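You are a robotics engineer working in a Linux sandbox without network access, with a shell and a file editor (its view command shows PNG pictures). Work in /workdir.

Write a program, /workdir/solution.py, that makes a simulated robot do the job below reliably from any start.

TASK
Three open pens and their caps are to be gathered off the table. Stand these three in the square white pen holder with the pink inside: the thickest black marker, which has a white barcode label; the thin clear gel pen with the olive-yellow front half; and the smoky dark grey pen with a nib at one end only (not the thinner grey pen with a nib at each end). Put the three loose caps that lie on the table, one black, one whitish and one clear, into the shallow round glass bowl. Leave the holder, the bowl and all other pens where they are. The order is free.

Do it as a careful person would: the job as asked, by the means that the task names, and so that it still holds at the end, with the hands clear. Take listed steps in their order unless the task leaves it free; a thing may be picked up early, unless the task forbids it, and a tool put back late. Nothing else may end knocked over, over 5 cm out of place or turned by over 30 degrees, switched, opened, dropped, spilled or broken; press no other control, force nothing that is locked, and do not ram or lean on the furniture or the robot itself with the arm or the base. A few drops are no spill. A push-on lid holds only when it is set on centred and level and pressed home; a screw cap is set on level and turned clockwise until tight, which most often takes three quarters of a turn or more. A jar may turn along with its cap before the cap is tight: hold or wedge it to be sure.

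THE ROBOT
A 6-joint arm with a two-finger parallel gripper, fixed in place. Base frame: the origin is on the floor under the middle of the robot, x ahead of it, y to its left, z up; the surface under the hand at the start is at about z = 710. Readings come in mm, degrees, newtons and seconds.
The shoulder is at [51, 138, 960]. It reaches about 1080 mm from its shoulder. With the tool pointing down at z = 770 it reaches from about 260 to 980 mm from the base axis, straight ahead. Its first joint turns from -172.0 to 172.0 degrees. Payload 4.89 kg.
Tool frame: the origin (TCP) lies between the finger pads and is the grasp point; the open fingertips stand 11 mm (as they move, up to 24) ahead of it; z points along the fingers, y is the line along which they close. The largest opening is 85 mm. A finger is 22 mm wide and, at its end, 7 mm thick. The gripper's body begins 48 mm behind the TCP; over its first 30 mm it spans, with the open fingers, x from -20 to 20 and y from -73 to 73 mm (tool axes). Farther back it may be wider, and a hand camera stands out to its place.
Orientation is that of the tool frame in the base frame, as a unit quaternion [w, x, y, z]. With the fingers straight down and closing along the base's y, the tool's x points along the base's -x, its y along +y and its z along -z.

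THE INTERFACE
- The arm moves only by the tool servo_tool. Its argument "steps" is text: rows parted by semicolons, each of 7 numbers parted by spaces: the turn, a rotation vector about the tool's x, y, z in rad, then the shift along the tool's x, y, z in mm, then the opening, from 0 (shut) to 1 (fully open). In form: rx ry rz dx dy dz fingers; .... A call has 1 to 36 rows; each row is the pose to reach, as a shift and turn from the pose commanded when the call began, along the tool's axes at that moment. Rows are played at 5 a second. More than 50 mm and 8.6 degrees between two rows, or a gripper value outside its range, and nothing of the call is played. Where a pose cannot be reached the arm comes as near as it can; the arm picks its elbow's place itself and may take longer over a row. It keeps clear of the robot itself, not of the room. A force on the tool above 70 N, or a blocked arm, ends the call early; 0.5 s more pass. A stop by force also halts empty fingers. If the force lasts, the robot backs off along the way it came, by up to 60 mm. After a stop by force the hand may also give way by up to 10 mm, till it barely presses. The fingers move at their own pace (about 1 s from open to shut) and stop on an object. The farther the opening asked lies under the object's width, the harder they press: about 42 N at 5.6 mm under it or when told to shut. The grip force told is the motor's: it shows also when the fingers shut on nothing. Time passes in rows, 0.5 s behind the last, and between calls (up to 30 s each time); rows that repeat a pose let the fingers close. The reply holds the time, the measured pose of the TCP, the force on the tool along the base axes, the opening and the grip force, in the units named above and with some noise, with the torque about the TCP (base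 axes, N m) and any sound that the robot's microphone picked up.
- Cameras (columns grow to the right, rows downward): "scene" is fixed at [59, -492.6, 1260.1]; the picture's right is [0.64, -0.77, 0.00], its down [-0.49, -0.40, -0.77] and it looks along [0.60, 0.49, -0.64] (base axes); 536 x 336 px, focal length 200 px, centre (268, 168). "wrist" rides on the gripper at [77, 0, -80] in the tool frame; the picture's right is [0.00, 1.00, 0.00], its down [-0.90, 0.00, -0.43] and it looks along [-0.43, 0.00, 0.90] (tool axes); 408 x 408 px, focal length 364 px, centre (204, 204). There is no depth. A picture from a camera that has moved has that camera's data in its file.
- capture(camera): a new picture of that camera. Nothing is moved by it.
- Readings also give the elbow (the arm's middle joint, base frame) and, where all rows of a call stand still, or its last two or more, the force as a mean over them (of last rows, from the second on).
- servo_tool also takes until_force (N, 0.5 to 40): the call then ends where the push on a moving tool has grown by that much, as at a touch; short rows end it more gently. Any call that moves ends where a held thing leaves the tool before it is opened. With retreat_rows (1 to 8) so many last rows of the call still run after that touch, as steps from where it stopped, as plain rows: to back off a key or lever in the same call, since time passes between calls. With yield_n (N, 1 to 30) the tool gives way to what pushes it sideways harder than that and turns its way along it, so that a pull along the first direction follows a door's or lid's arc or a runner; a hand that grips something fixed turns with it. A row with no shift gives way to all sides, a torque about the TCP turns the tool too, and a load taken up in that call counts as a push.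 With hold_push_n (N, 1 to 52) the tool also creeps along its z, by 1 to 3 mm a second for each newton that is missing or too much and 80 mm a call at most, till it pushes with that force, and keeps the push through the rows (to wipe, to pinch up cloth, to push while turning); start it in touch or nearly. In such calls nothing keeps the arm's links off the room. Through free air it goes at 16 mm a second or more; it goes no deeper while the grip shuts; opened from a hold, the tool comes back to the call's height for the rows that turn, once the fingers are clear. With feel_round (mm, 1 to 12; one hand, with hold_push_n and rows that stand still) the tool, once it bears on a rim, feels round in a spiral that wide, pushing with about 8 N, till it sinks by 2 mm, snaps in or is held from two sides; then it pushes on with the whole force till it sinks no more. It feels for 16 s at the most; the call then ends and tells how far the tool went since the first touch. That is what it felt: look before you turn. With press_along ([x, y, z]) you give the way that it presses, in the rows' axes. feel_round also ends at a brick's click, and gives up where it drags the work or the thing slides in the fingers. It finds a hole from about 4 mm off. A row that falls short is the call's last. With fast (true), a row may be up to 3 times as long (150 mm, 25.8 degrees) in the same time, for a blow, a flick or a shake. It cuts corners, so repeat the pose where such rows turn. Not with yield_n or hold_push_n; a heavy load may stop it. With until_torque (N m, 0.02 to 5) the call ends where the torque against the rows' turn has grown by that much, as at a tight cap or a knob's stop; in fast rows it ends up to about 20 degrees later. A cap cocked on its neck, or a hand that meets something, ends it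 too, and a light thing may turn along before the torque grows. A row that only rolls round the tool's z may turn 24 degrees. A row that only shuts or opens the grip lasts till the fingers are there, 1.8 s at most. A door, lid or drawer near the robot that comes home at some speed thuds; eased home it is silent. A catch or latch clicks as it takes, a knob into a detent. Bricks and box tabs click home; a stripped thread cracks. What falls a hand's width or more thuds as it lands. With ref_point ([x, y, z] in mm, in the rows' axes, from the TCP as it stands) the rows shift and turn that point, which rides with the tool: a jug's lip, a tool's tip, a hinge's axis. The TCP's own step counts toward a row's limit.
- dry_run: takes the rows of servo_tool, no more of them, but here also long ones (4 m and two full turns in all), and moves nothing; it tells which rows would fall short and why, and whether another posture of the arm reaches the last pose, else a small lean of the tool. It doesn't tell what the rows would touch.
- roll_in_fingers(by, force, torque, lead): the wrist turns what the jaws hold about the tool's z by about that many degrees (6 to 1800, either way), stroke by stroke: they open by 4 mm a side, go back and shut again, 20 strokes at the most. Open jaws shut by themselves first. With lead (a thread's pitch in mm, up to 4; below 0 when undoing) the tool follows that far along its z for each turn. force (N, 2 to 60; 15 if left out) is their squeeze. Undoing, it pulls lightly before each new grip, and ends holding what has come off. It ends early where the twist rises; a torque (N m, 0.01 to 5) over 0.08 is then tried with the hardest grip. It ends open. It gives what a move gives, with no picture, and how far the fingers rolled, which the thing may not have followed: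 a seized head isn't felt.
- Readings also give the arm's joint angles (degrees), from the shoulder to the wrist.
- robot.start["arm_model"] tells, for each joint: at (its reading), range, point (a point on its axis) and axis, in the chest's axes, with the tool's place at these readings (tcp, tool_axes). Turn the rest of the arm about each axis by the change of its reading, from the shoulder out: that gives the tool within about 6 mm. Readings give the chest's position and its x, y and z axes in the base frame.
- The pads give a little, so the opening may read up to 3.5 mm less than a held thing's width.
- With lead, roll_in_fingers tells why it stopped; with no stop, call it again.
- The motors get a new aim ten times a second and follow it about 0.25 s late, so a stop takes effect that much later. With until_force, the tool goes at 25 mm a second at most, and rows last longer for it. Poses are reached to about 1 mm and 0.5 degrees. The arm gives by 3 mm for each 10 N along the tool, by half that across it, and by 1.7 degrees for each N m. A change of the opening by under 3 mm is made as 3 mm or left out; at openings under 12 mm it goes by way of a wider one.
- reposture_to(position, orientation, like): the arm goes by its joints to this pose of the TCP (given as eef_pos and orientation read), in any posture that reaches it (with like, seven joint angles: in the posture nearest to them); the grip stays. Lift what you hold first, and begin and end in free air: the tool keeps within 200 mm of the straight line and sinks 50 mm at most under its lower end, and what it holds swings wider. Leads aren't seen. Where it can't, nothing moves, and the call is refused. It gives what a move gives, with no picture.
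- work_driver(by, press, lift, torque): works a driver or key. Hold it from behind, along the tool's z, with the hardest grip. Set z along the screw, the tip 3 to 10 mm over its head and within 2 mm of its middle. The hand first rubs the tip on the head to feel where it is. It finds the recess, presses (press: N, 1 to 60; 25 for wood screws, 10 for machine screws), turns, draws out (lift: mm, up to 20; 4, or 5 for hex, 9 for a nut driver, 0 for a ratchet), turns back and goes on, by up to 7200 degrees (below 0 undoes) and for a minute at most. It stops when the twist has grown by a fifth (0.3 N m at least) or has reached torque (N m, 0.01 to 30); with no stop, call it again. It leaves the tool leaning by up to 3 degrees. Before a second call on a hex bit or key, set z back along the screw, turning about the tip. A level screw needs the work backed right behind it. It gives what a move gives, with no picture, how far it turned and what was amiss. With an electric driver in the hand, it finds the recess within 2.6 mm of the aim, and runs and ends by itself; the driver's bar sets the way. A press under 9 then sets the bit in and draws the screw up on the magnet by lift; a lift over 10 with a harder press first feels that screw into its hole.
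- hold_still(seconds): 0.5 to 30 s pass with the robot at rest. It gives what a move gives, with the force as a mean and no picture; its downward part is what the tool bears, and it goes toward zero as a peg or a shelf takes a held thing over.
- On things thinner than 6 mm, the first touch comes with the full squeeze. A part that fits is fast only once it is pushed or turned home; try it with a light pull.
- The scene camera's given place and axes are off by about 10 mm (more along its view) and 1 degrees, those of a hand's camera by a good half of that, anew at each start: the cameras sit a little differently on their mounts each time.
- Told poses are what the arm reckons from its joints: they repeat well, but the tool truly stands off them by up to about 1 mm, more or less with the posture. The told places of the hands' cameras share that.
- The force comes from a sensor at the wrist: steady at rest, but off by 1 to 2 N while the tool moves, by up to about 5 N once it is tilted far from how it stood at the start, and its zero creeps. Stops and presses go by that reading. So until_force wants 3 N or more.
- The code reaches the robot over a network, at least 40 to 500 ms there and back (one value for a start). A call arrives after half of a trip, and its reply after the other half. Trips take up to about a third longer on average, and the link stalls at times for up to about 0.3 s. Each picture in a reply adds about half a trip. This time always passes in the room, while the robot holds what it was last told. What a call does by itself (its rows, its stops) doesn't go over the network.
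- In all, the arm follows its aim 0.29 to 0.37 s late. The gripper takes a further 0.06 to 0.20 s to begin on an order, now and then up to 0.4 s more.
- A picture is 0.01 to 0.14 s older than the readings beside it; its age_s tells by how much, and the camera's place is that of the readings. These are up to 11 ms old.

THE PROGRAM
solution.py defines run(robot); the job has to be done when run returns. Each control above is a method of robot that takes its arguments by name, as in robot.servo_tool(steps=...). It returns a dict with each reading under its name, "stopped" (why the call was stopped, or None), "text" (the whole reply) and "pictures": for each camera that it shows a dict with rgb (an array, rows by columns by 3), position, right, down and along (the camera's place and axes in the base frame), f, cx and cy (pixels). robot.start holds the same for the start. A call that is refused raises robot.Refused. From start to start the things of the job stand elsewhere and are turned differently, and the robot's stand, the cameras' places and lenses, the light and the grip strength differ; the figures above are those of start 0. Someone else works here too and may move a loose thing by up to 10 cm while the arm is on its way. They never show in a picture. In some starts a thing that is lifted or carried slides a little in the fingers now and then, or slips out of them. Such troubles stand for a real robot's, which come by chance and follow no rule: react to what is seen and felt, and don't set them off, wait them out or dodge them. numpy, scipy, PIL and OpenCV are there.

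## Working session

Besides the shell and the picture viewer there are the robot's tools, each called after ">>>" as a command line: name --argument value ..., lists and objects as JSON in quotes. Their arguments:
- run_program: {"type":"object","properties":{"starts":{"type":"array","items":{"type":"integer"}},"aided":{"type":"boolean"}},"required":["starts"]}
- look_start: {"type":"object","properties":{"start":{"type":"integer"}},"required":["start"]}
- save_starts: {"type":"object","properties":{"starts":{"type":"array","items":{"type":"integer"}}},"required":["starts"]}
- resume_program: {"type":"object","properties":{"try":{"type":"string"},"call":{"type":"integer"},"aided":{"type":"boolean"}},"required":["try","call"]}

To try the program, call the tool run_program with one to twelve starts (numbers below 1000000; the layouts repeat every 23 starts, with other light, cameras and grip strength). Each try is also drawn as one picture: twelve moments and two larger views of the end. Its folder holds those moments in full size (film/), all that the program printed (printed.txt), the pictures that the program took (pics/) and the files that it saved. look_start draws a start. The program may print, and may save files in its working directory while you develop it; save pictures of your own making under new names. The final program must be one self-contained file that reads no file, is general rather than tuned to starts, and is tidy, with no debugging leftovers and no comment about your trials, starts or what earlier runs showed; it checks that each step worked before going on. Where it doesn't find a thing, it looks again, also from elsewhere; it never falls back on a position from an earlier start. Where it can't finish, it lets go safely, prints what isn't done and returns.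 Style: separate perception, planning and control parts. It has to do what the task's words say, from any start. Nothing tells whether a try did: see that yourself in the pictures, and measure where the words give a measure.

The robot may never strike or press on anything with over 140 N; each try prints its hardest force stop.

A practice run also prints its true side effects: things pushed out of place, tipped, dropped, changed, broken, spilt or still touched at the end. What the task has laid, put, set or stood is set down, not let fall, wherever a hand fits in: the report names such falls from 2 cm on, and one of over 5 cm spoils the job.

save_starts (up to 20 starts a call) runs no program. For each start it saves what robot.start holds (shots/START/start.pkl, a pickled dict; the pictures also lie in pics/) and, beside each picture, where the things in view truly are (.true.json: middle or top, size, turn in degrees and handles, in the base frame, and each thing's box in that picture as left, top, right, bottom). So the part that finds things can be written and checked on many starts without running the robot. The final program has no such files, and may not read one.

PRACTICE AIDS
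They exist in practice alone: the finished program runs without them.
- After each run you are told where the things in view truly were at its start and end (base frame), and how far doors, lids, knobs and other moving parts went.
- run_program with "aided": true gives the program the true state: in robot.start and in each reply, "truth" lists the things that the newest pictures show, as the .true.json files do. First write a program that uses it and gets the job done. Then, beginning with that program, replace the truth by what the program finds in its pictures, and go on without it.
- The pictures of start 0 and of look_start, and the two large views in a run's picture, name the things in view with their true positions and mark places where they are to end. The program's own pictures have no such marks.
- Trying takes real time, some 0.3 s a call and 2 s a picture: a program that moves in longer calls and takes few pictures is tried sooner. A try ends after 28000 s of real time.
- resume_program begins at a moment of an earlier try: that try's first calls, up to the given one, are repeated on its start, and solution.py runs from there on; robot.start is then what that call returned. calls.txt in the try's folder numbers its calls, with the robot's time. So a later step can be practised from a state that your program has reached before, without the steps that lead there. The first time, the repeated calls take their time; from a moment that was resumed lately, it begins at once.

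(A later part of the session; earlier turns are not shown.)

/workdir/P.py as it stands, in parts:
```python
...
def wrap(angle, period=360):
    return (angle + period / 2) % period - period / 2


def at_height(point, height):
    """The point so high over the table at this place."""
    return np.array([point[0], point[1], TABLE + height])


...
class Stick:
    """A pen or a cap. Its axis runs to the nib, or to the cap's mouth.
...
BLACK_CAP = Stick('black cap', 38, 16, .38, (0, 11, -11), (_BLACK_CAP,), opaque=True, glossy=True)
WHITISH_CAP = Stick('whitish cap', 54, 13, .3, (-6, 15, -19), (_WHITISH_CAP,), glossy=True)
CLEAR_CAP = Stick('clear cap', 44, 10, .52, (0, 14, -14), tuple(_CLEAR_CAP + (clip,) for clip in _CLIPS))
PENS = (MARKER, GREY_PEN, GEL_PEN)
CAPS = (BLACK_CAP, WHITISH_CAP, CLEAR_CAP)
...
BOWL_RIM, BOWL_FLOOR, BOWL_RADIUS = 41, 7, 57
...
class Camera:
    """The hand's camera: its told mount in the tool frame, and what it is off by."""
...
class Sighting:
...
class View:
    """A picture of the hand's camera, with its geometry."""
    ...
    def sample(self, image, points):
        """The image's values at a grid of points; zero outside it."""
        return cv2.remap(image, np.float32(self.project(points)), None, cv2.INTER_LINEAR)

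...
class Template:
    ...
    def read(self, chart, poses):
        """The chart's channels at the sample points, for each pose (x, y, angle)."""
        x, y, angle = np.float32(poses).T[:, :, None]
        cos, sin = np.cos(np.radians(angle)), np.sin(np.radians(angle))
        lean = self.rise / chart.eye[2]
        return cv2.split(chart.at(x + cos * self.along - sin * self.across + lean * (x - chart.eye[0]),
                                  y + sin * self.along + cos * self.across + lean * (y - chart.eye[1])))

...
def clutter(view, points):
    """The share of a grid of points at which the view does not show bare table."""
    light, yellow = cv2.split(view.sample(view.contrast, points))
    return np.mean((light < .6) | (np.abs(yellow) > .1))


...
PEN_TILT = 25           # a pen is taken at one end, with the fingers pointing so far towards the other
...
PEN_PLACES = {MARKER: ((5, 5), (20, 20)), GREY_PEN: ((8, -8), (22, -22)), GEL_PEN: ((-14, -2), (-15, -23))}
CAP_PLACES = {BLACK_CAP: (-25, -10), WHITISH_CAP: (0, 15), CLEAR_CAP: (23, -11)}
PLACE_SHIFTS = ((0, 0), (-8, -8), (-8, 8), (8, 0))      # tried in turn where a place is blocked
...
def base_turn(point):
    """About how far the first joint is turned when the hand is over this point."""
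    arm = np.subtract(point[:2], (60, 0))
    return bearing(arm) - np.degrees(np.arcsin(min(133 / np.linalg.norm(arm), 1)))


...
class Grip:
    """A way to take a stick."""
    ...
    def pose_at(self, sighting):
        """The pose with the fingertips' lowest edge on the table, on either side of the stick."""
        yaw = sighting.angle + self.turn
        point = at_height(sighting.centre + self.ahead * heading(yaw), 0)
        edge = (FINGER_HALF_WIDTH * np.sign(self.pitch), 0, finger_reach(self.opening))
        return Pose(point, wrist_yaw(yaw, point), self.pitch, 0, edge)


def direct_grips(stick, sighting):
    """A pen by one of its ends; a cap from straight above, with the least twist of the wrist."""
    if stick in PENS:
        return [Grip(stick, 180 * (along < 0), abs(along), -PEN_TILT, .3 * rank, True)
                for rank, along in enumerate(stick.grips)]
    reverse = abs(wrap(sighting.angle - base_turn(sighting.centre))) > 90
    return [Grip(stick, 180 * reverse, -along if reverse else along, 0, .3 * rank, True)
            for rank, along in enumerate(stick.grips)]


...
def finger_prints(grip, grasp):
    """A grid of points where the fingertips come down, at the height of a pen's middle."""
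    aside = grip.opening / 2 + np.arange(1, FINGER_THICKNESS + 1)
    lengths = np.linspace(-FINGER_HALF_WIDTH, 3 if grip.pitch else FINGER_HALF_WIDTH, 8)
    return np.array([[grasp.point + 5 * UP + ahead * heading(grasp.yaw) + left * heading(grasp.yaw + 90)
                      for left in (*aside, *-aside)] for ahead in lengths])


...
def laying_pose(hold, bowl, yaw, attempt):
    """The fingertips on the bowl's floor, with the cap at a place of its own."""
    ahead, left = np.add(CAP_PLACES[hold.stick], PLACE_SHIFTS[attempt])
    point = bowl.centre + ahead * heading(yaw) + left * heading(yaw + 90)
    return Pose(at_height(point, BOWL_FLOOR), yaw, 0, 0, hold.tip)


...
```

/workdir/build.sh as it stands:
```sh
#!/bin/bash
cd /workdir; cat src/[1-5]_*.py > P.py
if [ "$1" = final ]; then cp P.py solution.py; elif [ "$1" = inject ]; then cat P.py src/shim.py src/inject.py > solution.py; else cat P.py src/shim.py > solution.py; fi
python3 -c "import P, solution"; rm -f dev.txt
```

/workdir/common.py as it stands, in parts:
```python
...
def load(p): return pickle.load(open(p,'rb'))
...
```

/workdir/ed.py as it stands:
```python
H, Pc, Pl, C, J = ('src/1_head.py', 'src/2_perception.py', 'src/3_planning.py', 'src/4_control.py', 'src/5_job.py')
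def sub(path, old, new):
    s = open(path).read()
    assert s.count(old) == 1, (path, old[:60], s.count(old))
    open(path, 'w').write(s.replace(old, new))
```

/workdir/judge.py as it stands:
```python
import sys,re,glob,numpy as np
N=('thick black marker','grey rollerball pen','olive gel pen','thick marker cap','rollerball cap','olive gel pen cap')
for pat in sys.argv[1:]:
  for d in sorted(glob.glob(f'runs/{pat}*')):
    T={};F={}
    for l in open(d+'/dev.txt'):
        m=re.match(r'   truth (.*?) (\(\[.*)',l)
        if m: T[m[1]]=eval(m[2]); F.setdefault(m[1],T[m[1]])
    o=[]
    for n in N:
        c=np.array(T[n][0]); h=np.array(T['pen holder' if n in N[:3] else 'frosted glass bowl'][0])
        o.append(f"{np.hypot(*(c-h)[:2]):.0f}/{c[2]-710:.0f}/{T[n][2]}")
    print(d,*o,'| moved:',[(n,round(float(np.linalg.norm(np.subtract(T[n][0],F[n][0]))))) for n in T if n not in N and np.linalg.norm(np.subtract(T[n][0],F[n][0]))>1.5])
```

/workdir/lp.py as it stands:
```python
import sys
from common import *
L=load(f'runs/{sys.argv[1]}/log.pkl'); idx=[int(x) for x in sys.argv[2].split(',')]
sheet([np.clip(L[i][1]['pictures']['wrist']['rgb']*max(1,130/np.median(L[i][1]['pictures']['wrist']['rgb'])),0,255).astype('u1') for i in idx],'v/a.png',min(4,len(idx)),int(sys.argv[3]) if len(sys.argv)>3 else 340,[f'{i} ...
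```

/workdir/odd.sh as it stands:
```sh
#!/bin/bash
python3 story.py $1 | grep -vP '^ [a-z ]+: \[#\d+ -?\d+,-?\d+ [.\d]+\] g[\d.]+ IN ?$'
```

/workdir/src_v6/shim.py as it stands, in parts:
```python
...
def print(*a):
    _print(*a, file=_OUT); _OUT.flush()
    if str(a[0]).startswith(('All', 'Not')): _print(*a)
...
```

View /workdir/v/a.png

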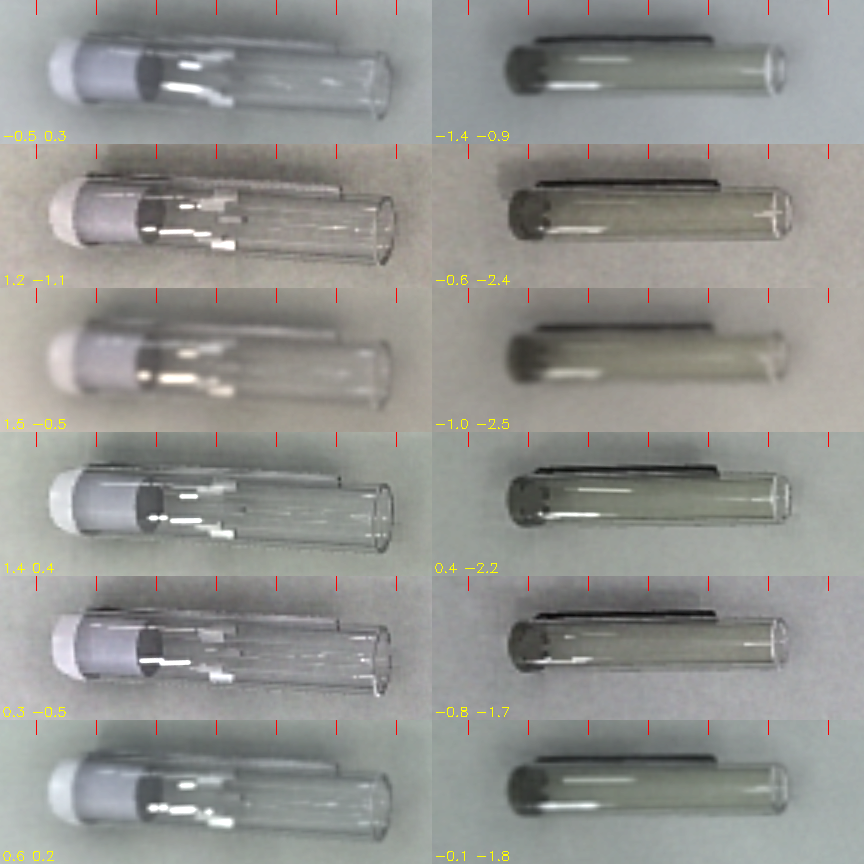

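```bash
cd /workdir && python3 - <<'EOF'
from ed import *
sub(H, "CLEAR_CAP = Stick('clear cap', 44, 10, .52, (0, 14, -14), tuple(_CLEAR_CAP + (clip,) for clip in _CLIPS))",
 "CLEAR_CAP = Stick('clear cap', 44, 10, .52, (24, 0, -14),   # best by its mouth, beyond the clip\n                  tuple(_CLEAR_CAP + (clip,) for clip in _CLIPS))")
sub(Pl, '''    """A pen by one of its ends; a cap from straight above, with the least twist of the wrist."""
    if stick in PENS:
        return [Grip(stick, 180 * (along < 0), abs(along), -PEN_TILT, .3 * rank, True)
                for rank, along in enumerate(stick.grips)]
    reverse = abs(wrap(sighting.angle - base_turn(sighting.centre))) > 90
    return [Grip(stick, 180 * reverse, -along if reverse else along, 0, .3 * rank, True)
            for rank, along in enumerate(stick.grips)]
''', '''    """A pen by one of its ends, and a cap from straight above."""
    grips = []
    for rank, along in enumerate(stick.grips):
        if stick in PENS:
            reverse = along < 0
        elif abs(along) > stick.length / 2:     # it is to stand out on the side away from the camera
            reverse = along > 0
        else:
            reverse = abs(wrap(sighting.angle - base_turn(sighting.centre))) > 90
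        pitch = -PEN_TILT if stick in PENS else 0
        grips.append(Grip(stick, 180 * reverse, -along if reverse else along, pitch, .3 * rank, True))
    return grips
''')
sub(Pl, "CAP_PLACES = {BLACK_CAP: (-25, -10), WHITISH_CAP: (0, 15), CLEAR_CAP: (23, -11)}", "CAP_PLACES = {BLACK_CAP: (-27, -6), WHITISH_CAP: (0, 21), CLEAR_CAP: (25, -8)}")
EOF
./build.sh; awk 'length>120{print FILENAME": "FNR}' src/[1-5]*.py; python3 lp.py 035_start415 43,47 408
```

```text
Traceback (most recent call last):
  File "/workdir/lp.py", line 4, in <module>
    sheet([np.clip(L[i][1]['pictures']['wrist']['rgb']*max(1,130/np.median(L[i][1]['pictures']['wrist']['rgb'])),0,255).astype('u1') for i in idx],'v/a.png',min(4,len(idx)),int(sys.argv[3]) if len(sys.argv)>3 else 340,[f'{i} '+'/'.join(L[i][0].split('/')[1:3]) for i in idx])
                   ~^^^
IndexError: list index out of range
```

View /workdir/v/a.png

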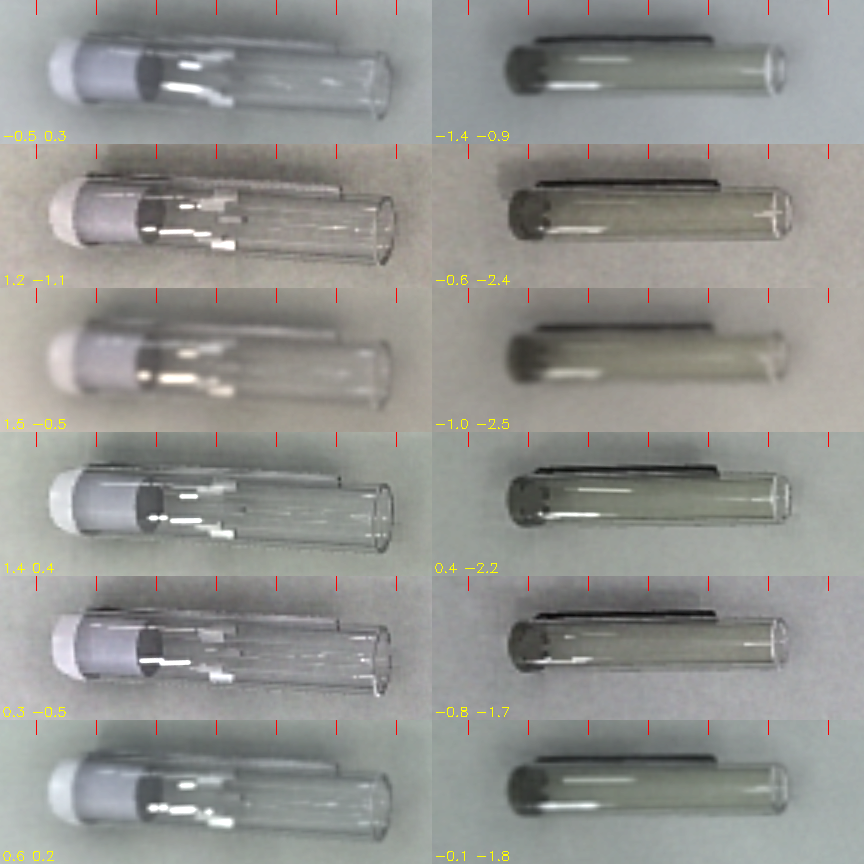

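```bash
cd /workdir && sed -i 's/^CAP_PLACES = .*/CAP_PLACES = {BLACK_CAP: (-29, -6), WHITISH_CAP: (0, 19), CLEAR_CAP: (27, -9)}/' src/3_planning.py && ./build.sh
```

```text
(no output)
```

>>> run_program --starts '[322,420,421,422,423,424]' --aided true

```text
start 322: the program ran to its end; ended at 509 s after 232 calls; force stops 0; side effects: none; picture: runs/036_start322/film.png
truly, at the start (base frame, mm): thick black marker middle [582.0, -97.0, 718.0], turned -97.0 degrees; pen holder middle [857.0, -121.0, 761.0], turned 6.0 degrees; thick marker cap middle [592.0, -388.0, 717.0], turned -125.0 degrees; frosted glass bowl middle [262.0, -325.0, 730.0], turned 160.0 degrees; grey rollerball pen middle [584.0, -35.0, 715.0], turned -92.0 degrees; rollerball cap middle [554.0, -392.0, 715.0], turned 12.0 degrees; olive gel pen middle [583.0, -71.0, 714.0], turned -94.0 degrees; olive gel pen cap middle [700.0, -436.0, 714.0], turned 81.0 degrees; grey twin marker middle [574.0, -274.0, 721.0], turned -88.0 degrees; blue gel pen middle [540.0, -286.0, 719.0], turned -89.0 degrees; short grey twin marker cap middle [510.0, -277.0, 721.0], turned 92.0 degrees; long grey twin marker cap middle [613.0, -273.0, 722.0], turned -88.0 degrees; blue gel pen cap middle [600.0, -285.0, 719.0], turned -89.0 degrees; black twin marker middle [572.0, -319.0, 714.0], turned -90.0 degrees; black fine liner middle [571.0, -299.0, 714.0], turned -90.0 degrees; black gel pen middle [548.0, -308.0, 714.0], turned -90.0 degrees
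truly, at the end (base frame, mm): thick black marker middle [875.0, -102.0, 775.0], turned 96.0 degrees; pen holder middle [857.0, -121.0, 761.0], turned 6.0 degrees; thick marker cap middle [246.0, -347.0, 725.0], turned -49.0 degrees; frosted glass bowl middle [262.0, -325.0, 730.0], turned 160.0 degrees; rollerball cap middle [249.0, -312.0, 723.0], turned 131.0 degrees; olive gel pen cap middle [289.0, -311.0, 722.0], turned 131.0 degrees; short grey twin marker cap middle [510.0, -277.0, 721.0], turned 92.0 degrees; short red twin marker cap middle [508.0, -270.0, 714.0], turned 92.0 degrees; short fine liner cap middle [506.0, -299.0, 714.0], turned 90.0 degrees; blue gel pen middle [540.0, -286.0, 719.0], turned -89.0 degrees; white gel pen middle [536.0, -244.0, 714.0], turned -90.0 degrees; red gel pen middle [542.0, -280.0, 714.0], turned -88.0 degrees; black gel pen middle [548.0, -308.0, 714.0], turned -90.0 degrees; frosted gel pen middle [550.0, -220.0, 714.0], turned -97.0 degrees; black charcoal pencil middle [558.0, -259.0, 714.0], turned -88.0 degrees; grey twin marker middle [574.0, -274.0, 721.0], turned -88.0 degrees
truly, parts that move: broad pen nib turns from 0 (shut) to 2 (open) degrees: 0 at the start, 0 to 0 on the way, 0 at the end; album cover turns from 0 (shut) to 178 (open) degrees: -0 at the start, -0 to -0 on the way, -0 at the end; pen button slides from 0 (shut) to 5 (open) mm: -0 at the start, -0 to -0 on the way, -0 at the end
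All three pens stand in the holder and all three caps lie in the bowl.

start 420: the program ran to its end; ended at 511 s after 223 calls; force stops 0; side effects: none; picture: runs/036_start420/film.png
truly, at the start (base frame, mm): thick black marker middle [582.0, -97.0, 718.0], turned -97.0 degrees; pen holder middle [931.0, -61.0, 761.0], turned 137.0 degrees; thick marker cap middle [592.0, -387.0, 717.0], turned -125.0 degrees; frosted glass bowl middle [275.0, -411.0, 730.0], turned -90.0 degrees; grey rollerball pen middle [584.0, -35.0, 715.0], turned -92.0 degrees; rollerball cap middle [554.0, -392.0, 715.0], turned 12.0 degrees; olive gel pen middle [583.0, -71.0, 714.0], turned -94.0 degrees; olive gel pen cap middle [700.0, -436.0, 714.0], turned 81.0 degrees; sponge middle [520.0, 240.0, 726.0]; dried-out brown marker middle [637.0, 296.0, 717.0], turned -90.0 degrees; album cover middle [855.0, 193.0, 748.0], turned to -0.0 degrees (shut 0.0, open 178.0); third album page middle [855.0, 188.0, 739.0], turned to -0.0 degrees (shut 0.0, open 152.0); photo album middle [855.0, 194.0, 734.0], turned -91.0 degrees
truly, at the end (base frame, mm): thick black marker middle [956.0, -60.0, 775.0], turned 43.0 degrees; pen holder middle [931.0, -61.0, 761.0], turned 137.0 degrees; thick marker cap middle [262.0, -436.0, 725.0], turned -41.0 degrees; frosted glass bowl middle [275.0, -411.0, 730.0], turned -90.0 degrees; rollerball cap middle [260.0, -398.0, 723.0], turned 140.0 degrees; olive gel pen cap middle [299.0, -393.0, 722.0], turned 141.0 degrees; short black twin marker cap middle [508.0, -318.0, 714.0], turned 90.0 degrees; short fine liner cap middle [506.0, -299.0, 714.0], turned 90.0 degrees; blue gel pen middle [540.0, -286.0,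 719.0], turned -89.0 degrees; black gel pen middle [548.0, -308.0, 714.0], turned -90.0 degrees; white gel pen middle [536.0, -244.0, 714.0], turned -90.0 degrees; black twin marker middle [572.0, -318.0, 714.0], turned -90.0 degrees; black fine liner middle [571.0, -299.0, 714.0], turned -90.0 degrees; black charcoal pencil middle [558.0, -259.0, 714.0], turned -88.0 degrees; dark sketching pencil middle [569.0, -291.0, 714.0], turned -90.0 degrees; grey twin marker middle [574.0, -274.0, 721.0], turned -88.0 degrees
truly, parts that move: album cover turns from 0 (shut) to 178 (open) degrees: -0 at the start, -0 to -0 on the way, -0 at the end; third album page turns from 0 (shut) to 152 (open) degrees: -0 at the start, -0 to -0 on the way, -0 at the end; broad pen nib turns from 0 (shut) to 2 (open) degrees: 0 at the start, 0 to 0 on the way, 0 at the end; pen button slides from 0 (shut) to 5 (open) mm: -0 at the start, -0 to -0 on the way, -0 at the end; left table drawer slides from 0 (shut) to 280 (open) mm: -0 at the start, -0 to -0 on the way, -0 at the end
All three pens stand in the holder and all three caps lie in the bowl.

start 421: the program ran to its end; ended at 480 s after 220 calls; force stops 0; side effects: none; picture: runs/036_start421/film.png
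truly, at the start (base frame, mm): thick black marker middle [582.0, -97.0, 718.0], turned -97.0 degrees; pen holder middle [885.0, -100.0, 761.0], turned 40.0 degrees; thick marker cap middle [592.0, -387.0, 717.0], turned -125.0 degrees; frosted glass bowl middle [286.0, -606.0, 730.0], turned -180.0 degrees; grey rollerball pen middle [584.0, -35.0, 715.0], turned -92.0 degrees; rollerball cap middle [554.0, -392.0, 715.0], turned 12.0 degrees; olive gel pen middle [583.0, -71.0, 714.0], turned -94.0 degrees; olive gel pen cap middle [700.0, -436.0, 714.0], turned 81.0 degrees
truly, at the end (base frame, mm): thick black marker middle [908.0, -102.0, 774.0], turned 44.0 degrees; pen holder middle [885.0, -100.0, 761.0], turned 40.0 degrees; thick marker cap middle [278.0, -633.0, 725.0], turned -29.0 degrees; frosted glass bowl middle [286.0, -606.0, 730.0], turned -180.0 degrees; grey rollerball pen middle [882.0, -128.0, 772.0], turned 40.0 degrees; rollerball cap middle [268.0, -597.0, 723.0], turned 152.0 degrees; olive gel pen middle [857.0, -96.0, 780.0], turned 42.0 degrees; olive gel pen cap middle [307.0, -585.0, 722.0], turned 152.0 degrees; black twin marker middle [572.0, -318.0, 714.0], turned -90.0 degrees; grey twin marker middle [574.0, -274.0, 721.0], turned -88.0 degrees; white gel pen middle [536.0, -244.0, 714.0], turned -90.0 degrees; black charcoal pencil middle [558.0, -259.0, 714.0], turned -88.0 degrees; red twin marker middle [573.0, -268.0, 715.0], turned -88.0 degrees; frosted gel pen middle [550.0, -219.0, 714.0], turned -97.0 degrees
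truly, parts that move: broad pen nib turns from 0 (shut) to 2 (open) degrees: 0 at the start, 0 to 0 on the way, 0 at the end; album cover turns from 0 (shut) to 178 (open) degrees: -0 at the start, -0 to -0 on the way, -0 at the end; pen button slides from 0 (shut) to 5 (open) mm: -0 at the start, -0 to -0 on the way, -0 at the end
All three pens stand in the holder and all three caps lie in the bowl.

start 422: the program ran to its end; ended at 492 s after 221 calls; force stops 0; side effects: none; picture: runs/036_start422/film.png
truly, at the start (base frame, mm): thick black marker middle [582.0, -97.0, 718.0], turned -97.0 degrees; pen holder middle [755.0, -68.0, 761.0], turned 165.0 degrees; thick marker cap middle [592.0, -388.0, 717.0], turned -125.0 degrees; frosted glass bowl middle [366.0, -668.0, 730.0], turned -116.0 degrees; grey rollerball pen middle [584.0, -35.0, 715.0], turned -92.0 degrees; rollerball cap middle [554.0, -392.0, 715.0], turned 12.0 degrees; olive gel pen middle [583.0, -71.0, 714.0], turned -94.0 degrees; olive gel pen cap middle [700.0, -436.0, 714.0], turned 81.0 degrees; broad pen nib middle [526.0, -134.0, 714.0], turned to 0.0 degrees (shut 0.0, open 2.0); long double marker cap middle [552.0, -117.0, 716.0], turned 81.0 degrees; short grey twin marker cap middle [510.0, -277.0, 721.0], turned 92.0 degrees; frosted gel pen middle [550.0, -220.0, 714.0], turned -97.0 degrees; white gel pen middle [536.0, -244.0, 714.0], turned -90.0 degrees; short red twin marker cap middle [508.0, -270.0, 714.0], turned 92.0 degrees; grey twin-tip pen middle [587.0, -145.0, 714.0], turned -100.0 degrees; blue gel pen middle [540.0, -286.0, 719.0], turned -89.0 degrees
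truly, at the end (base frame, mm): thick black marker middle [777.0, -58.0, 775.0], turned 78.0 degrees; pen holder middle [755.0, -68.0, 761.0], turned 165.0 degrees; thick marker cap middle [367.0, -694.0, 725.0], turned -21.0 degrees; frosted glass bowl middle [366.0, -668.0, 730.0], turned -116.0 degrees; grey rollerball pen middle [769.0, -91.0, 772.0], turned 74.0 degrees; rollerball cap middle [350.0, -661.0, 723.0], turned 160.0 degrees; olive gel pen cap middle [382.0, -647.0, 722.0], turned 159.0 degrees; scribble pad middle [525.0, -885.0, 715.0], turned -94.0 degrees; black charcoal pencil middle [558.0, -259.0, 714.0], turned -88.0 degrees; phone stand middle [702.0, -824.0, 747.0], turned -114.0 degrees
truly, parts that move: broad pen nib turns from 0 (shut) to 2 (open) degrees: 0 at the start, 0 to 0 on the way, 0 at the end; album cover turns from 0 (shut) to 178 (open) degrees: -0 at the start, -0 to -0 on the way, -0 at the end; pen button slides from 0 (shut) to 5 (open) mm: -0 at the start, -0 to -0 on the way, -0 at the end; third album page turns from 0 (shut) to 152 (open) degrees: -0 at the start, -0 to -0 on the way, -0 at the end
All three pens stand in the holder and all three caps lie in the bowl.

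start 423: the program ran to its end; ended at 567 s after 237 calls; force stops 0; side effects: none; picture: runs/036_start423/film.png
truly, at the start (base frame, mm): thick black marker middle [632.0, -47.0, 718.0], turned -97.0 degrees; pen holder middle [776.0, -158.0, 761.0], turned 174.0 degrees; thick marker cap middle [642.0, -337.0, 717.0], turned -125.0 degrees; frosted glass bowl middle [308.0, -410.0, 730.0], turned -13.0 degrees; grey rollerball pen middle [634.0, 15.0, 715.0], turned -92.0 degrees; rollerball cap middle [604.0, -342.0, 715.0], turned 12.0 degrees; olive gel pen middle [633.0, -21.0, 714.0], turned -94.0 degrees; olive gel pen cap middle [750.0, -386.0, 714.0], turned 81.0 degrees
truly, at the end (base frame, mm): thick black marker middle [794.0, -144.0, 774.0], turned 81.0 degrees; pen holder middle [776.0, -158.0, 761.0], turned 174.0 degrees; thick marker cap middle [296.0, -434.0, 725.0], turned -38.0 degrees; frosted glass bowl middle [308.0, -410.0, 730.0], turned -13.0 degrees; grey rollerball pen middle [794.0, -181.0, 772.0], turned 70.0 degrees; rollerball cap middle [292.0, -400.0, 723.0], turned 143.0 degrees; olive gel pen cap middle [332.0, -392.0, 722.0], turned 142.0 degrees; blue gel pen middle [590.0, -236.0, 719.0], turned -89.0 degrees; black gel pen middle [598.0, -258.0, 714.0], turned -90.0 degrees; white gel pen middle [586.0, -194.0, 714.0], turned -90.0 degrees; black twin marker middle [622.0, -268.0, 714.0], turned -90.0 degrees; black fine liner middle [621.0, -249.0, 714.0], turned -90.0 degrees; grey twin marker middle [624.0, -224.0, 721.0], turned -88.0 degrees; black charcoal pencil middle [608.0, -209.0, 714.0], turned -88.0 degrees; red twin marker middle [623.0, -218.0, 715.0], turned -88.0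 degrees; frosted gel pen middle [600.0, -169.0, 714.0], turned -97.0 degrees
truly, parts that move: broad pen nib turns from 0 (shut) to 2 (open) degrees: 0 at the start, 0 to 0 on the way, 0 at the end; album cover turns from 0 (shut) to 178 (open) degrees: -0 at the start, -0 to -0 on the way, -0 at the end
All three pens stand in the holder and all three caps lie in the bowl.

start 424: the program ran to its end; ended at 699 s after 312 calls; force stops 0; side effects: none; picture: runs/036_start424/film.png
truly, at the start (base frame, mm): thick black marker middle [632.0, -97.0, 718.0], turned -97.0 degrees; pen holder middle [801.0, -155.0, 761.0], turned 154.0 degrees; thick marker cap middle [642.0, -387.0, 717.0], turned -125.0 degrees; frosted glass bowl middle [420.0, -604.0, 730.0], turned 9.0 degrees; grey rollerball pen middle [634.0, -35.0, 715.0], turned -92.0 degrees; rollerball cap middle [604.0, -392.0, 715.0], turned 12.0 degrees; olive gel pen middle [633.0, -71.0, 714.0], turned -94.0 degrees; olive gel pen cap middle [750.0, -436.0, 714.0], turned 81.0 degrees; short black twin marker cap middle [558.0, -318.0, 714.0], turned 90.0 degrees; short fine liner cap middle [556.0, -299.0, 714.0], turned 90.0 degrees; short grey twin marker cap middle [560.0, -276.0, 721.0], turned 92.0 degrees; short red twin marker cap middle [558.0, -270.0, 714.0], turned 92.0 degrees
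truly, at the end (base frame, mm): thick black marker middle [825.0, -149.0, 775.0], turned 67.0 degrees; pen holder middle [801.0, -155.0, 761.0], turned 153.0 degrees; thick marker cap middle [420.0, -625.0, 725.0], turned 157.0 degrees; frosted glass bowl middle [420.0, -604.0, 730.0], turned 9.0 degrees; rollerball cap middle [403.0, -597.0, 723.0], turned 159.0 degrees; olive gel pen cap middle [435.0, -582.0, 722.0], turned 159.0 degrees; black charcoal pencil middle [608.0, -259.0, 714.0], turned -88.0 degrees; scribble pad middle [575.0, -885.0, 715.0], turned -94.0 degrees
truly, parts that move: broad pen nib turns from 0 (shut) to 2 (open) degrees: 0 at the start, 0 to 0 on the way, 0 at the end; album cover turns from 0 (shut) to 178 (open) degrees: -0 at the start, -0 to -0 on the way, -0 at the end; third album page turns from 0 (shut) to 152 (open) degrees: -0 at the start, -0 to -0 on the way, -0 at the end
All three pens stand in the holder and all three caps lie in the bowl.
```

```bash
cd /workdir && ./odd.sh 036; python3 story.py 036 | grep "clear cap"; python3 judge.py 036; grep -h "receive/feel" runs/036*/dev.txt | awk '$6+0<780 {printf "%s ", $6}'
```

```text
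runs/036_start322 
runs/036_start420 
runs/036_start421 
runs/036_start422 
runs/036_start423 
runs/036_start424 
 black cap: [#34 11,0 .59] g17.2 SLIP [#51 -11,0 .52] g16.8 IN 
 clear cap: [#42 -24,0 .78] g8.7 IN
 clear cap: [#42 -24,0 .72] g8.9 IN
 clear cap: [#42 -24,0 .73] g8.8 IN
 clear cap: [#42 -24,0 .74] g8.8 IN
 clear cap: [#44 -24,0 .75] g8.8 IN
 clear cap: [#62 -24,0 .76] g8.8 IN
runs/036_start322 26/65/170 29/62/171 25/70/165 27/15/91 18/13/90 30/12/90 | moved: []
runs/036_start420 25/65/169 28/62/170 25/70/166 28/15/91 20/13/90 30/12/90 | moved: []
runs/036_start421 23/64/167 28/62/170 28/70/165 28/15/91 20/13/90 30/12/90 | moved: []
runs/036_start422 24/65/168 27/62/168 26/70/166 26/15/91 17/13/90 26/12/90 | moved: []
runs/036_start423 23/64/166 29/62/171 28/70/164 27/15/91 19/13/90 30/12/90 | moved: []
runs/036_start424 25/65/168 28/62/169 26/69/162 21/15/91 18/13/90 27/12/90 | moved: []
743.0] 742.7] 742.3] 743.4] 743.0] 742.9] 743.4] 743.2] 742.6] 742.4] 742.6] 757.7] 743.0] 742.3] 743.1] 774.1] 775.2] 775.1] 742.4] 742.7] 755.8] 
```

```bash
cd /workdir && grep -l "receive/feel.* 757.7\]" runs/036*/dev.txt; n=$(grep -n "grip black cap" runs/036_start424/dev.txt | head -1 | cut -d: -f1); sed -n "$((n-3)),\$p" runs/036_start424/dev.txt | grep "receive/feel\|receive/move\|truth thick marker cap\|truth frosted glass\|find_sticks black\|    grip\|slipp\|covered\|truth rollerball cap\|find_bowls" | sed -E 's/^[0-9]+ deliver\S*\/(\w+\/\w+) /\1 /; s/ stopped.*//; s/   truth//; s/, \(\[.*\)\]$/]/' | cut -c1-100 | head -64
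```

```text
runs/036_start422/dev.txt
    find_sticks black cap [([640.9, -386.8], 325.1, 0.59)]
    grip black cap 11 0 0 True score 0.59 room [175, 190]
 thick marker cap ([642.0, -387.0, 717.0], -126.0, 92)
 thick marker cap ([642.0, -387.0, 772.0], -126.0, 92)
 thick marker cap ([641.0, -388.0, 881.0], -126.0, 92)
 thick marker cap ([625.0, -377.0, 881.0], -126.0, 92)
 thick marker cap ([819.0, -451.0, 724.0], 78.0, 92)
black cap: it slipped out of the fingers
 thick marker cap ([824.0, -462.0, 717.0], 70.0, 91)
    find_bowls  [([420.6, -603.4], 0.0, 0.83)]
    find_sticks black cap []
    find_sticks black cap [([564.0, -299.6], 9.8, 0.14)]
    find_sticks black cap [([542.0, -317.3], 346.8, 0.03)]
    find_sticks black cap [([166.3, 218.0], 44.9, 0.13)]
    find_sticks black cap [([613.2, -148.4], 351.2, 0.15)]
    find_sticks black cap [([612.8, -151.3], 352.4, 0.16)]
    find_sticks black cap [([192.5, -175.0], 12.3, 0.22)]
    find_sticks black cap [([90.5, -244.0], 169.1, 0.04)]
    find_sticks black cap []
    find_sticks black cap [([731.1, -815.2], 302.2, 0.03)]
    find_sticks black cap [([823.9, -460.3], 151.4, 0.47)]
    find_sticks black cap [([686.0, -121.4], 162.6, 0.19)]
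    find_sticks black cap [([534.4, 236.0], 79.5, 0.01)]
    find_sticks black cap [([613.4, 214.5], 255.5, 0.01)]
    find_sticks black cap [([824.0, -461.6], 156.3, 0.67)]
    find_sticks black cap [([823.9, -461.2], 155.7, 0.52)]
    grip black cap -11 180 0 True score 0.52 room [189, 284]
 thick marker cap ([825.0, -462.0, 717.0], 66.0, 91)
 thick marker cap ([825.0, -462.0, 771.0], 66.0, 91)
 thick marker cap ([825.0, -462.0, 882.0], 66.0, 91)
 thick marker cap ([656.0, -368.0, 884.0], 63.0, 90)
 thick marker cap ([452.0, -522.0, 884.0], 161.0, 64)
 thick marker cap ([452.0, -522.0, 858.0], 161.0, 64)
    find_bowls  [([420.3, -604.3], 0.0, 0.83)]
receive/move 519.0 [411.6, -643.7, 789.5] 16.8 [0.0, 0.1, -0.6] -141.0 
 thick marker cap ([416.0, -632.0, 775.0], 159.0, 89)
receive/feel 522.0 [411.6, -643.7, 774.1] 16.8 [-0.2, 0.2, 1.3] -141.0
 thick marker cap ([416.0, -632.0, 759.0], 159.0, 89)
 thick marker cap ([416.0, -632.0, 774.0], 159.0, 89)
 thick marker cap ([416.0, -631.0, 885.0], 159.0, 89)
 thick marker cap ([451.0, -522.0, 884.0], 163.0, 62)
 thick marker cap ([452.0, -522.0, 860.0], 162.0, 63)
    find_bowls  [([419.5, -603.9], 0.0, 0.84)]
receive/move 534.4 [415.4, -653.5, 788.5] 16.4 [0.0, 0.0, -1.0] -140.9 
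 thick marker cap ([420.0, -642.0, 775.0], 160.0, 88)
receive/feel 537.0 [415.6, -653.8, 775.2] 16.4 [0.0, -0.3, -0.4] -140.9
 thick marker cap ([420.0, -642.0, 762.0], 160.0, 88)
 thick marker cap ([420.0, -642.0, 776.0], 160.0, 88)
 thick marker cap ([419.0, -642.0, 885.0], 160.0, 88)
 thick marker cap ([451.0, -521.0, 886.0], 175.0, 62)
 thick marker cap ([451.0, -521.0, 861.0], 175.0, 62)
    find_bowls  [([419.9, -604.2], 0.0, 0.83)]
receive/move 549.7 [400.4, -648.0, 789.2] 15.6 [0.3, -0.5, -0.2] -141.5 
 thick marker cap ([405.0, -636.0, 777.0], 161.0, 87)
receive/feel 552.5 [400.8, -648.2, 775.1] 15.6 [0.4, -0.4, 0.1] -141.5
 thick marker cap ([405.0, -636.0, 763.0], 161.0, 87)
 thick marker cap ([405.0, -636.0, 777.0], 161.0, 87)
 thick marker cap ([405.0, -636.0, 888.0], 161.0, 87)
 thick marker cap ([452.0, -521.0, 885.0], 175.0, 62)
 thick marker cap ([451.0, -522.0, 860.0], 176.0, 62)
    find_bowls  [([420.5, -603.7], 0.0, 0.82)]
receive/move 564.9 [414.4, -634.8, 788.9] 15.6 [-0.3, -0.3, -0.3] -140.6 
 thick marker cap ([419.0, -623.0, 777.0], 161.0, 87)
receive/feel 571.0 [414.7, -636.2, 742.4] 15.6 [-0.4, -0.1, 0.2] -140.6
```

```bash
cd /workdir && cat > clut.py <<'EOF'
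import pickle,re,glob,numpy as np,collections
from P import *
R=collections.defaultdict(list)
for d in sorted(glob.glob('runs/03[456]_*')):
    L=pickle.load(open(d+'/log.pkl','rb')); cam=Camera(*pickle.load(open(d+'/cam.pkl','rb')))
    lines=open(d+'/dev.txt').read().splitlines()
    for stick in PENS+CAPS:
        name=stick.name
        k=next(i for i,l in enumerate(lines) if l.startswith('    grip '+name))
        pics=[i for i in range(k) if ' PIC ' in lines[i] and 'close_in' in lines[i]]
        i=pics[-1]; pic=int(lines[i].split()[-1])
        c,a,s=eval(lines[i+1].split(name)[1])[0]
        v=View(L[pic][1]['pictures']['wrist'],cam); sg=Sighting(at_height(c,stick.width/2),a,s)
        g=direct_grips(stick,sg)[0]; pts=finger_prints(g,g.pose_at(sg))
        light,yellow=cv2.split(v.sample(v.contrast,pts))
        R[name].append([np.mean((light<t)|(abs(yellow)>.1)) for t in (.6,.5)])
for n,r in R.items():
    r=np.array(r); print(n,np.sort(r[:,0])[::-1][:7].round(2),np.sort(r[:,1])[::-1][:5].round(2))
EOF
OMP_NUM_THREADS=1 python3 clut.py
```

```text
black marker [0.09 0.05 0.05 0.04 0.04 0.04 0.04] [0.04 0.   0.   0.   0.  ]
smoky grey pen [0. 0. 0. 0. 0. 0. 0.] [0. 0. 0. 0. 0.]
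olive gel pen [0. 0. 0. 0. 0. 0. 0.] [0. 0. 0. 0. 0.]
black cap [0.21 0.15 0.15 0.14 0.12 0.1  0.06] [0. 0. 0. 0. 0.]
whitish cap [0. 0. 0. 0. 0. 0. 0.] [0. 0. 0. 0. 0.]
clear cap [0. 0. 0. 0. 0. 0. 0.] [0. 0. 0. 0. 0.]
```

```bash
cd /workdir && python3 - <<'EOF'
from ed import *
sub(Pc, "return np.mean((light < .6) | (np.abs(yellow) > .1))", "return np.mean((light < .52) | (np.abs(yellow) > .1))")
sub(Pl, '''    """The fingertips on the bowl's floor, with the cap at a place of its own."""
    ahead, left = np.add(CAP_PLACES[hold.stick], PLACE_SHIFTS[attempt])
''', '''    """The fingertips on the bowl's floor, well inside its rim, with the cap at a place of its own."""
    ahead, left = np.add(CAP_PLACES[hold.stick], PLACE_SHIFTS[attempt])
    ahead = np.clip(ahead + hold.centre[0], -BOWL_RADIUS / 2, BOWL_RADIUS / 2) - hold.centre[0]
''')
EOF
./build.sh; awk 'length>120{print FILENAME": "FNR}' src/[1-5]*.py; sed -n '/^class Errand/,$p' src/5_job.py
```

```text
class Errand:
    """Brings one pen or cap into its container."""
    ATTEMPTS = 10

    def __init__(self, stick, holder, bowl):
        self.stick, self.holder, self.bowl = stick, holder, bowl
        self.container = holder if stick in PENS else bowl
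        self.arm, self.scout = holder.arm, holder.scout
        self.sighting = None
        self.misses = []        # where grasps have failed
        self.lenient = False    # it is not on the bare table, so it may lie among the other pens
        self.fell_in = False    # it slipped over its container, and there seems to be more in that
        self.done = False

    def run(self):
        for attempt in range(self.ATTEMPTS):
            try:
                self.deliver(attempt)
            except NotFound as trouble:
                print(trouble)
                self.done = self.fell_in
                if self.lenient:
                    return
                self.lenient = True
            except Trouble as trouble:
                print(f'{self.stick.name}: {trouble}')
                self.free_hand()
            if self.done:
                return

    def deliver(self, attempt):
        container = self.container
        if attempt:
            container.locate()
        aim = partial(stick_viewpoint, self.scout.camera, self.stick)
        self.sighting = self.scout.search(self.stick.name, self.find, aim, self.sure, self.sighting)
        self.fell_in = False
        if self.stick in CAPS and apart(self.sighting.centre, container.sighting.centre) < BOWL_RADIUS - 12:
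            self.done = True
            return
        clear = self.sighting.score > self.stick.sure
        grip = self.hover(attempt)
        try:
            if self.pick(grip) and grip.direct and clear and container.receive(self.arm.hold):
                self.done = container.has_more()
            else:
                self.lay_aside()
        except Slipped as slip:
            print(f'{self.stick.name}: {slip}')
            self.fell_in = apart(self.arm.let_go_at, container.sighting.centre) < 80 and container.has_more()
        self.sighting = replace(self.sighting, centre=at_height(self.arm.let_go_at, 0))

    @property
    def sure(self):
        return self.stick.sure * (.5 if self.lenient else 1)

    @property
    def obstacles(self):
        return self.holder.obstacle, self.bowl.obstacle

    def find(self, view, area=None):
        """Likely places, but for those where the holder is what the camera sees, and mere look-alikes."""
        return [seen for seen in find_sticks(view, self.stick, area)
                if not (is_behind(self.holder.sighting, seen, view) or self.lenient and self.is_look_alike(seen))]

    def is_look_alike(self, seen):
        """Tells whether a poor match has been lying there all along."""
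        return seen.score < self.stick.sure and (
            seen.score < .4 * self.sure or any(shows_too(view, self.stick, seen) for view in self.scout.first_views))

    def choose_grip(self):
        for grip in grips_to_try(self.stick, self.sighting, self.scout.view, self.obstacles, self.misses):
            if self.arm.can_reach(grip.pose_at(self.sighting)):
                return grip
        raise OutOfReach('it lies out of reach')

    def hover(self, attempt):
        """Brings the hand over the stick until a fresh picture shows it as expected; gives the grip."""
        for _ in range(3):
            expected, grip = self.sighting, self.choose_grip()
            view = self.scout.look_from(hover_pose(grip.pose_at(expected), self.obstacles, attempt))
            seen = self.find(view, (expected.centre, self.stick.length / 2 + 50))
            if seen and is_same(self.stick, seen[0], expected):
                if best_of(seen, self.sure / 2):
                    self.sighting = replace(seen[0], angle=expected.angle + wrap(seen[0].angle - expected.angle, 180))
                return grip
            if not best_of(seen, self.sure):
                break
            self.sighting = seen[0]
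        raise Trouble('it is no longer where it was')

    def pick(self, grip):
        """Feels for the table beside the stick, shuts and lifts; tells whether the fingers got right down.

        Once other places have failed, they may also shut on top of the things that it lies on.
        """
        grasp = grip.pose_at(self.sighting)
        self.arm.move(grasp.raised_to(self.arm.pose.height - 20), step=8, opening=grip.opening)
        self.arm.feel(grasp.raised_to(-4))
        touch = self.arm.pose.anchored(grasp.anchor).height
        is_down = touch < 3
        if is_down or len(self.misses) >= 2 and touch < 25:
            self.arm.move(grasp.raised_to(touch + grip.lift * is_down))
            self.arm.grip(Hold.from_grasp(self.stick, self.sighting, self.arm.pose.anchored(grasp.anchor)), grip.span)
        if not self.arm.hold:
            self.misses.append(grasp.point)
            raise Trouble('the fingers did not get it' if is_down else 'the fingers came down on something')
        self.arm.move(grasp.raised_to(LOW), step=12)
        return is_down

    def lay_aside(self):
        """Lays the held stick on a bare part of the table, where it can be seen and taken well."""
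        spots = bare_spots(self.scout.overview, self.scout.inland, self.obstacles)
        place = next(filter(self.arm.can_reach, (aside_pose(self.arm.hold, spot) for spot in spots)), None)
        if place is None:
            raise OutOfReach('there is no room to lay it aside')
        self.lower_to(place)
        self.arm.release(OPEN)
        self.arm.rise(LOW, step=10)

    def lower_to(self, place):
        self.arm.travel(place.shifted(30 * UP))
        self.arm.feel(place.raised_to(-4))

    def free_hand(self):
        """Sets down what is held where it was taken, and lifts the hand."""
        with suppress(Trouble):
            if self.arm.hold:
                self.lower_to(self.arm.hold.taken_at)
        with suppress(Trouble):
            if self.arm.hold:
                self.arm.feel(self.arm.pose.raised_to(-4), step=4)
        with suppress(Trouble):
            self.arm.release()
            self.arm.rise(HIGH, step=15)


def run(robot):
    arm = Arm(robot)
    scout = Scout(arm)
    holder, bowl = Holder(arm, scout), Bowl(arm, scout)
    errands = [Errand(stick, holder, bowl) for stick in PENS + CAPS]
    try:
        scout.calibrate()
        holder.locate()
        bowl.locate()
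        for errand in 2 * errands:
            if not errand.done:
                errand.run()
        arm.rise(HIGH + 50)
    except Trouble as trouble:
        print(trouble)
    left = [errand.stick.name for errand in errands if not errand.done]
    if left:
        print('Not done: ' + ', '.join(left))
    else:
        print('All three pens stand in the holder and all three caps lie in the bowl.')
```

```bash
cd /workdir && python3 - <<'EOF'
import re,glob
for f in sorted(glob.glob('runs/0[23]*/dev.txt')):
    t0=None; last=None
    for l in open(f):
        m=re.match(r'(\d+) (\S+) ([\d.]+) (\[.*?\]) ([\d.]+) \[',l)
        if m:
            last=m
            if 'grip/set_fingers' in m[2]: t0=float(m[3]); p0=eval(m[4])
        if 'slipped out' in l and last:
            p=eval(last[4]); print(f[5:17],l.split(':')[0],round(float(last[3])-t0,1),'s',round(((p[0]-p0[0])**2+(p[1]-p0[1])**2)**.5),'mm h',round(p[2]-734),'/'.join(last[2].split('/')[-3:]), 'left' if 'left the tool' in last.string else '')
EOF
```

```text
021_start26/ olive gel pen 1.9 s 2 mm h 55 deliver/pick/move left
022_start200 black marker 2.2 s 1 mm h 58 deliver/pick/move left
022_start202 whitish cap 2.1 s 1 mm h 55 deliver/pick/move left
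022_start207 whitish cap 10.1 s 126 mm h 150 look_from/travel/move left
022_start210 smoky grey pen 2.0 s 1 mm h 56 deliver/pick/move left
026_start303 smoky grey pen 4.2 s 1 mm h 164 look_from/travel/move left
033_start405 black marker 2.1 s 1 mm h 58 pick/pick/move left
033_start405 smoky grey pen 4.0 s 1 mm h 164 look_from/travel/move left
033_start407 black marker 4.4 s 1 mm h 161 look_from/travel/move left
033_start407 whitish cap 12.8 s 314 mm h 164 look_from/travel/move left
034_start407 black marker 2.2 s 1 mm h 57 pick/pick/move left
035_start317 black cap 10.0 s 231 mm h 149 look_from/travel/move left
035_start322 whitish cap 8.6 s 110 mm h 152 look_from/travel/move left
035_start413 smoky grey pen 2.0 s 1 mm h 58 pick/pick/move left
035_start416 black cap 8.9 s 146 mm h 153 look_from/travel/move left
035_start417 smoky grey pen 4.7 s 1 mm h 144 look_from/travel/move left
036_start424 black cap 11.1 s 150 mm h 152 look_from/travel/move left
```

```bash
cd /workdir && for r in 022_start207 033_start407 035_start317 035_start322 035_start416 036_start424; do echo $r; n=$(grep -n "cap: it slipped out" runs/$r/dev.txt | head -1 | cut -d: -f1); sed -n "$((n-7)),$((n+6))p" runs/$r/dev.txt | grep -v "PIC\|find_" | awk '/slipped/{s=1} !s || /truth/' | sed -E 's/^[0-9]+ \S*\/(\w+\/\w+) /\1 /; s/ stopped in (row [0-9]+).*/ \1/; s/   truth//' | tail -6 | cut -c1-100; done; python3 story.py 03[2-6] | grep -oP "(black|whitish) cap: \[[^]]*\] g[\d.]+ \w+" | awk '{print $1,$(NF-1),$NF}' | sort | uniq -c | awk '{printf "%s×%s/%s/%s ",$1,$2,$3,$4}'
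```

```text
022_start207
pick/move 475.1 [556.2, -396.5, 788.9] 13.7 [0.8, 0.2, -0.7] 30.2 
 rollerball cap ([555.0, -392.0, 771.0], 9.0, 91)
travel/move 477.8 [555.8, -396.1, 899.2] 13.7 [0.3, 0.2, -0.4] 30.2 
 rollerball cap ([554.0, -391.0, 881.0], 9.0, 91)
travel/move 482.4 [438.2, -352.5, 884.1] 0.0 [1.0, 0.0, -0.1] -57.8 row 19
 rollerball cap ([427.0, -339.0, 715.0], 72.0, 90)
033_start407
travel/move 915.2 [511.7, -135.6, 899.2] 13.7 [0.2, 0.3, -0.1] 77.6 
 rollerball cap ([510.0, -140.0, 881.0], -21.0, 90)
travel/move 916.9 [511.8, -135.7, 899.1] 13.7 [0.1, 0.3, -0.2] 77.6 
travel/move 922.9 [495.8, -449.3, 898.4] 0.0 [-0.3, 0.2, 0.2] -74.9 row 27
 rollerball cap ([701.0, -378.0, 724.0], 109.0, 104)
 rollerball cap ([706.0, -376.0, 715.0], 121.0, 90)
035_start317
 thick marker cap ([692.0, -337.0, 882.0], -125.0, 92)
travel/move 378.4 [665.7, -324.2, 899.8] 17.1 [-0.2, -0.2, -0.4] -4.5 
 thick marker cap ([666.0, -324.0, 883.0], -126.0, 92)
travel/move 382.1 [485.2, -444.5, 883.3] 0.0 [0.2, 0.4, 0.1] -83.4 row 15
 thick marker cap ([467.0, -517.0, 722.0], -139.0, 80)
 thick marker cap ([468.0, -516.0, 719.0], 51.0, 90)
035_start322
 rollerball cap ([554.0, -392.0, 770.0], 9.0, 90)
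travel/move 421.0 [555.2, -397.7, 899.2] 13.3 [-0.1, 0.1, -0.3] 30.4 
 rollerball cap ([554.0, -392.0, 880.0], 9.0, 90)
travel/move 424.9 [452.0, -361.5, 886.2] 0.0 [-0.8, -0.3, 0.1] -47.0 row 17
 rollerball cap ([306.0, -375.0, 716.0], 148.0, 91)
 rollerball cap ([306.0, -375.0, 716.0], 148.0, 90)
035_start416
 thick marker cap ([591.0, -338.0, 771.0], -125.0, 92)
travel/move 382.3 [589.0, -336.7, 899.6] 16.8 [-0.2, -0.1, -1.4] -10.1 
 thick marker cap ([591.0, -337.0, 882.0], -125.0, 92)
travel/move 386.0 [501.3, -452.8, 887.2] 0.0 [-0.1, -1.2, -0.4] -80.1 row 14
 thick marker cap ([311.0, -473.0, 728.0], 100.0, 136)
 thick marker cap ([279.0, -471.0, 718.0], 48.0, 91)
036_start424
 thick marker cap ([641.0, -388.0, 881.0], -126.0, 92)
travel/move 387.2 [633.5, -383.2, 898.7] 17.2 [0.2, -0.9, -0.6] -9.6 
 thick marker cap ([625.0, -377.0, 881.0], -126.0, 92)
travel/move 391.1 [530.5, -483.1, 885.9] 0.0 [-0.3, -1.1, -1.1] -81.7 row 15
 thick marker cap ([819.0, -451.0, 724.0], 78.0, 92)
 thick marker cap ([824.0, -462.0, 717.0], 70.0, 91)
1×black/g16.0/IN 5×black/g16.7/D 4×black/g16.7/IN 3×black/g16.8/D 4×black/g16.8/IN 1×black/g16.8/SLIP 1×black/g17.0/IN 1×black/g17.1/IN 1×black/g17.1/SLIP 1×black/g17.2/D 4×black/g17.2/IN 1×black/g17.2/SLIP 1×black/g17.3/IN 1×whitish/g11.0/IN 2×whitish/g11.1/D 1×whitish/g11.2/IN 1×whitish/g11.5/D 7×whitish/g11.5/IN 1×whitish/g11.6/D 5×whitish/g11.6/IN 2×whitish/g11.7/IN 2×whitish/g11.8/D 1×whitish/g13.3/IN 1×whitish/g13.3/SLIP 1×whitish/g13.6/IN 1×whitish/g13.7/D 1×whitish/g13.7/IN 
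```

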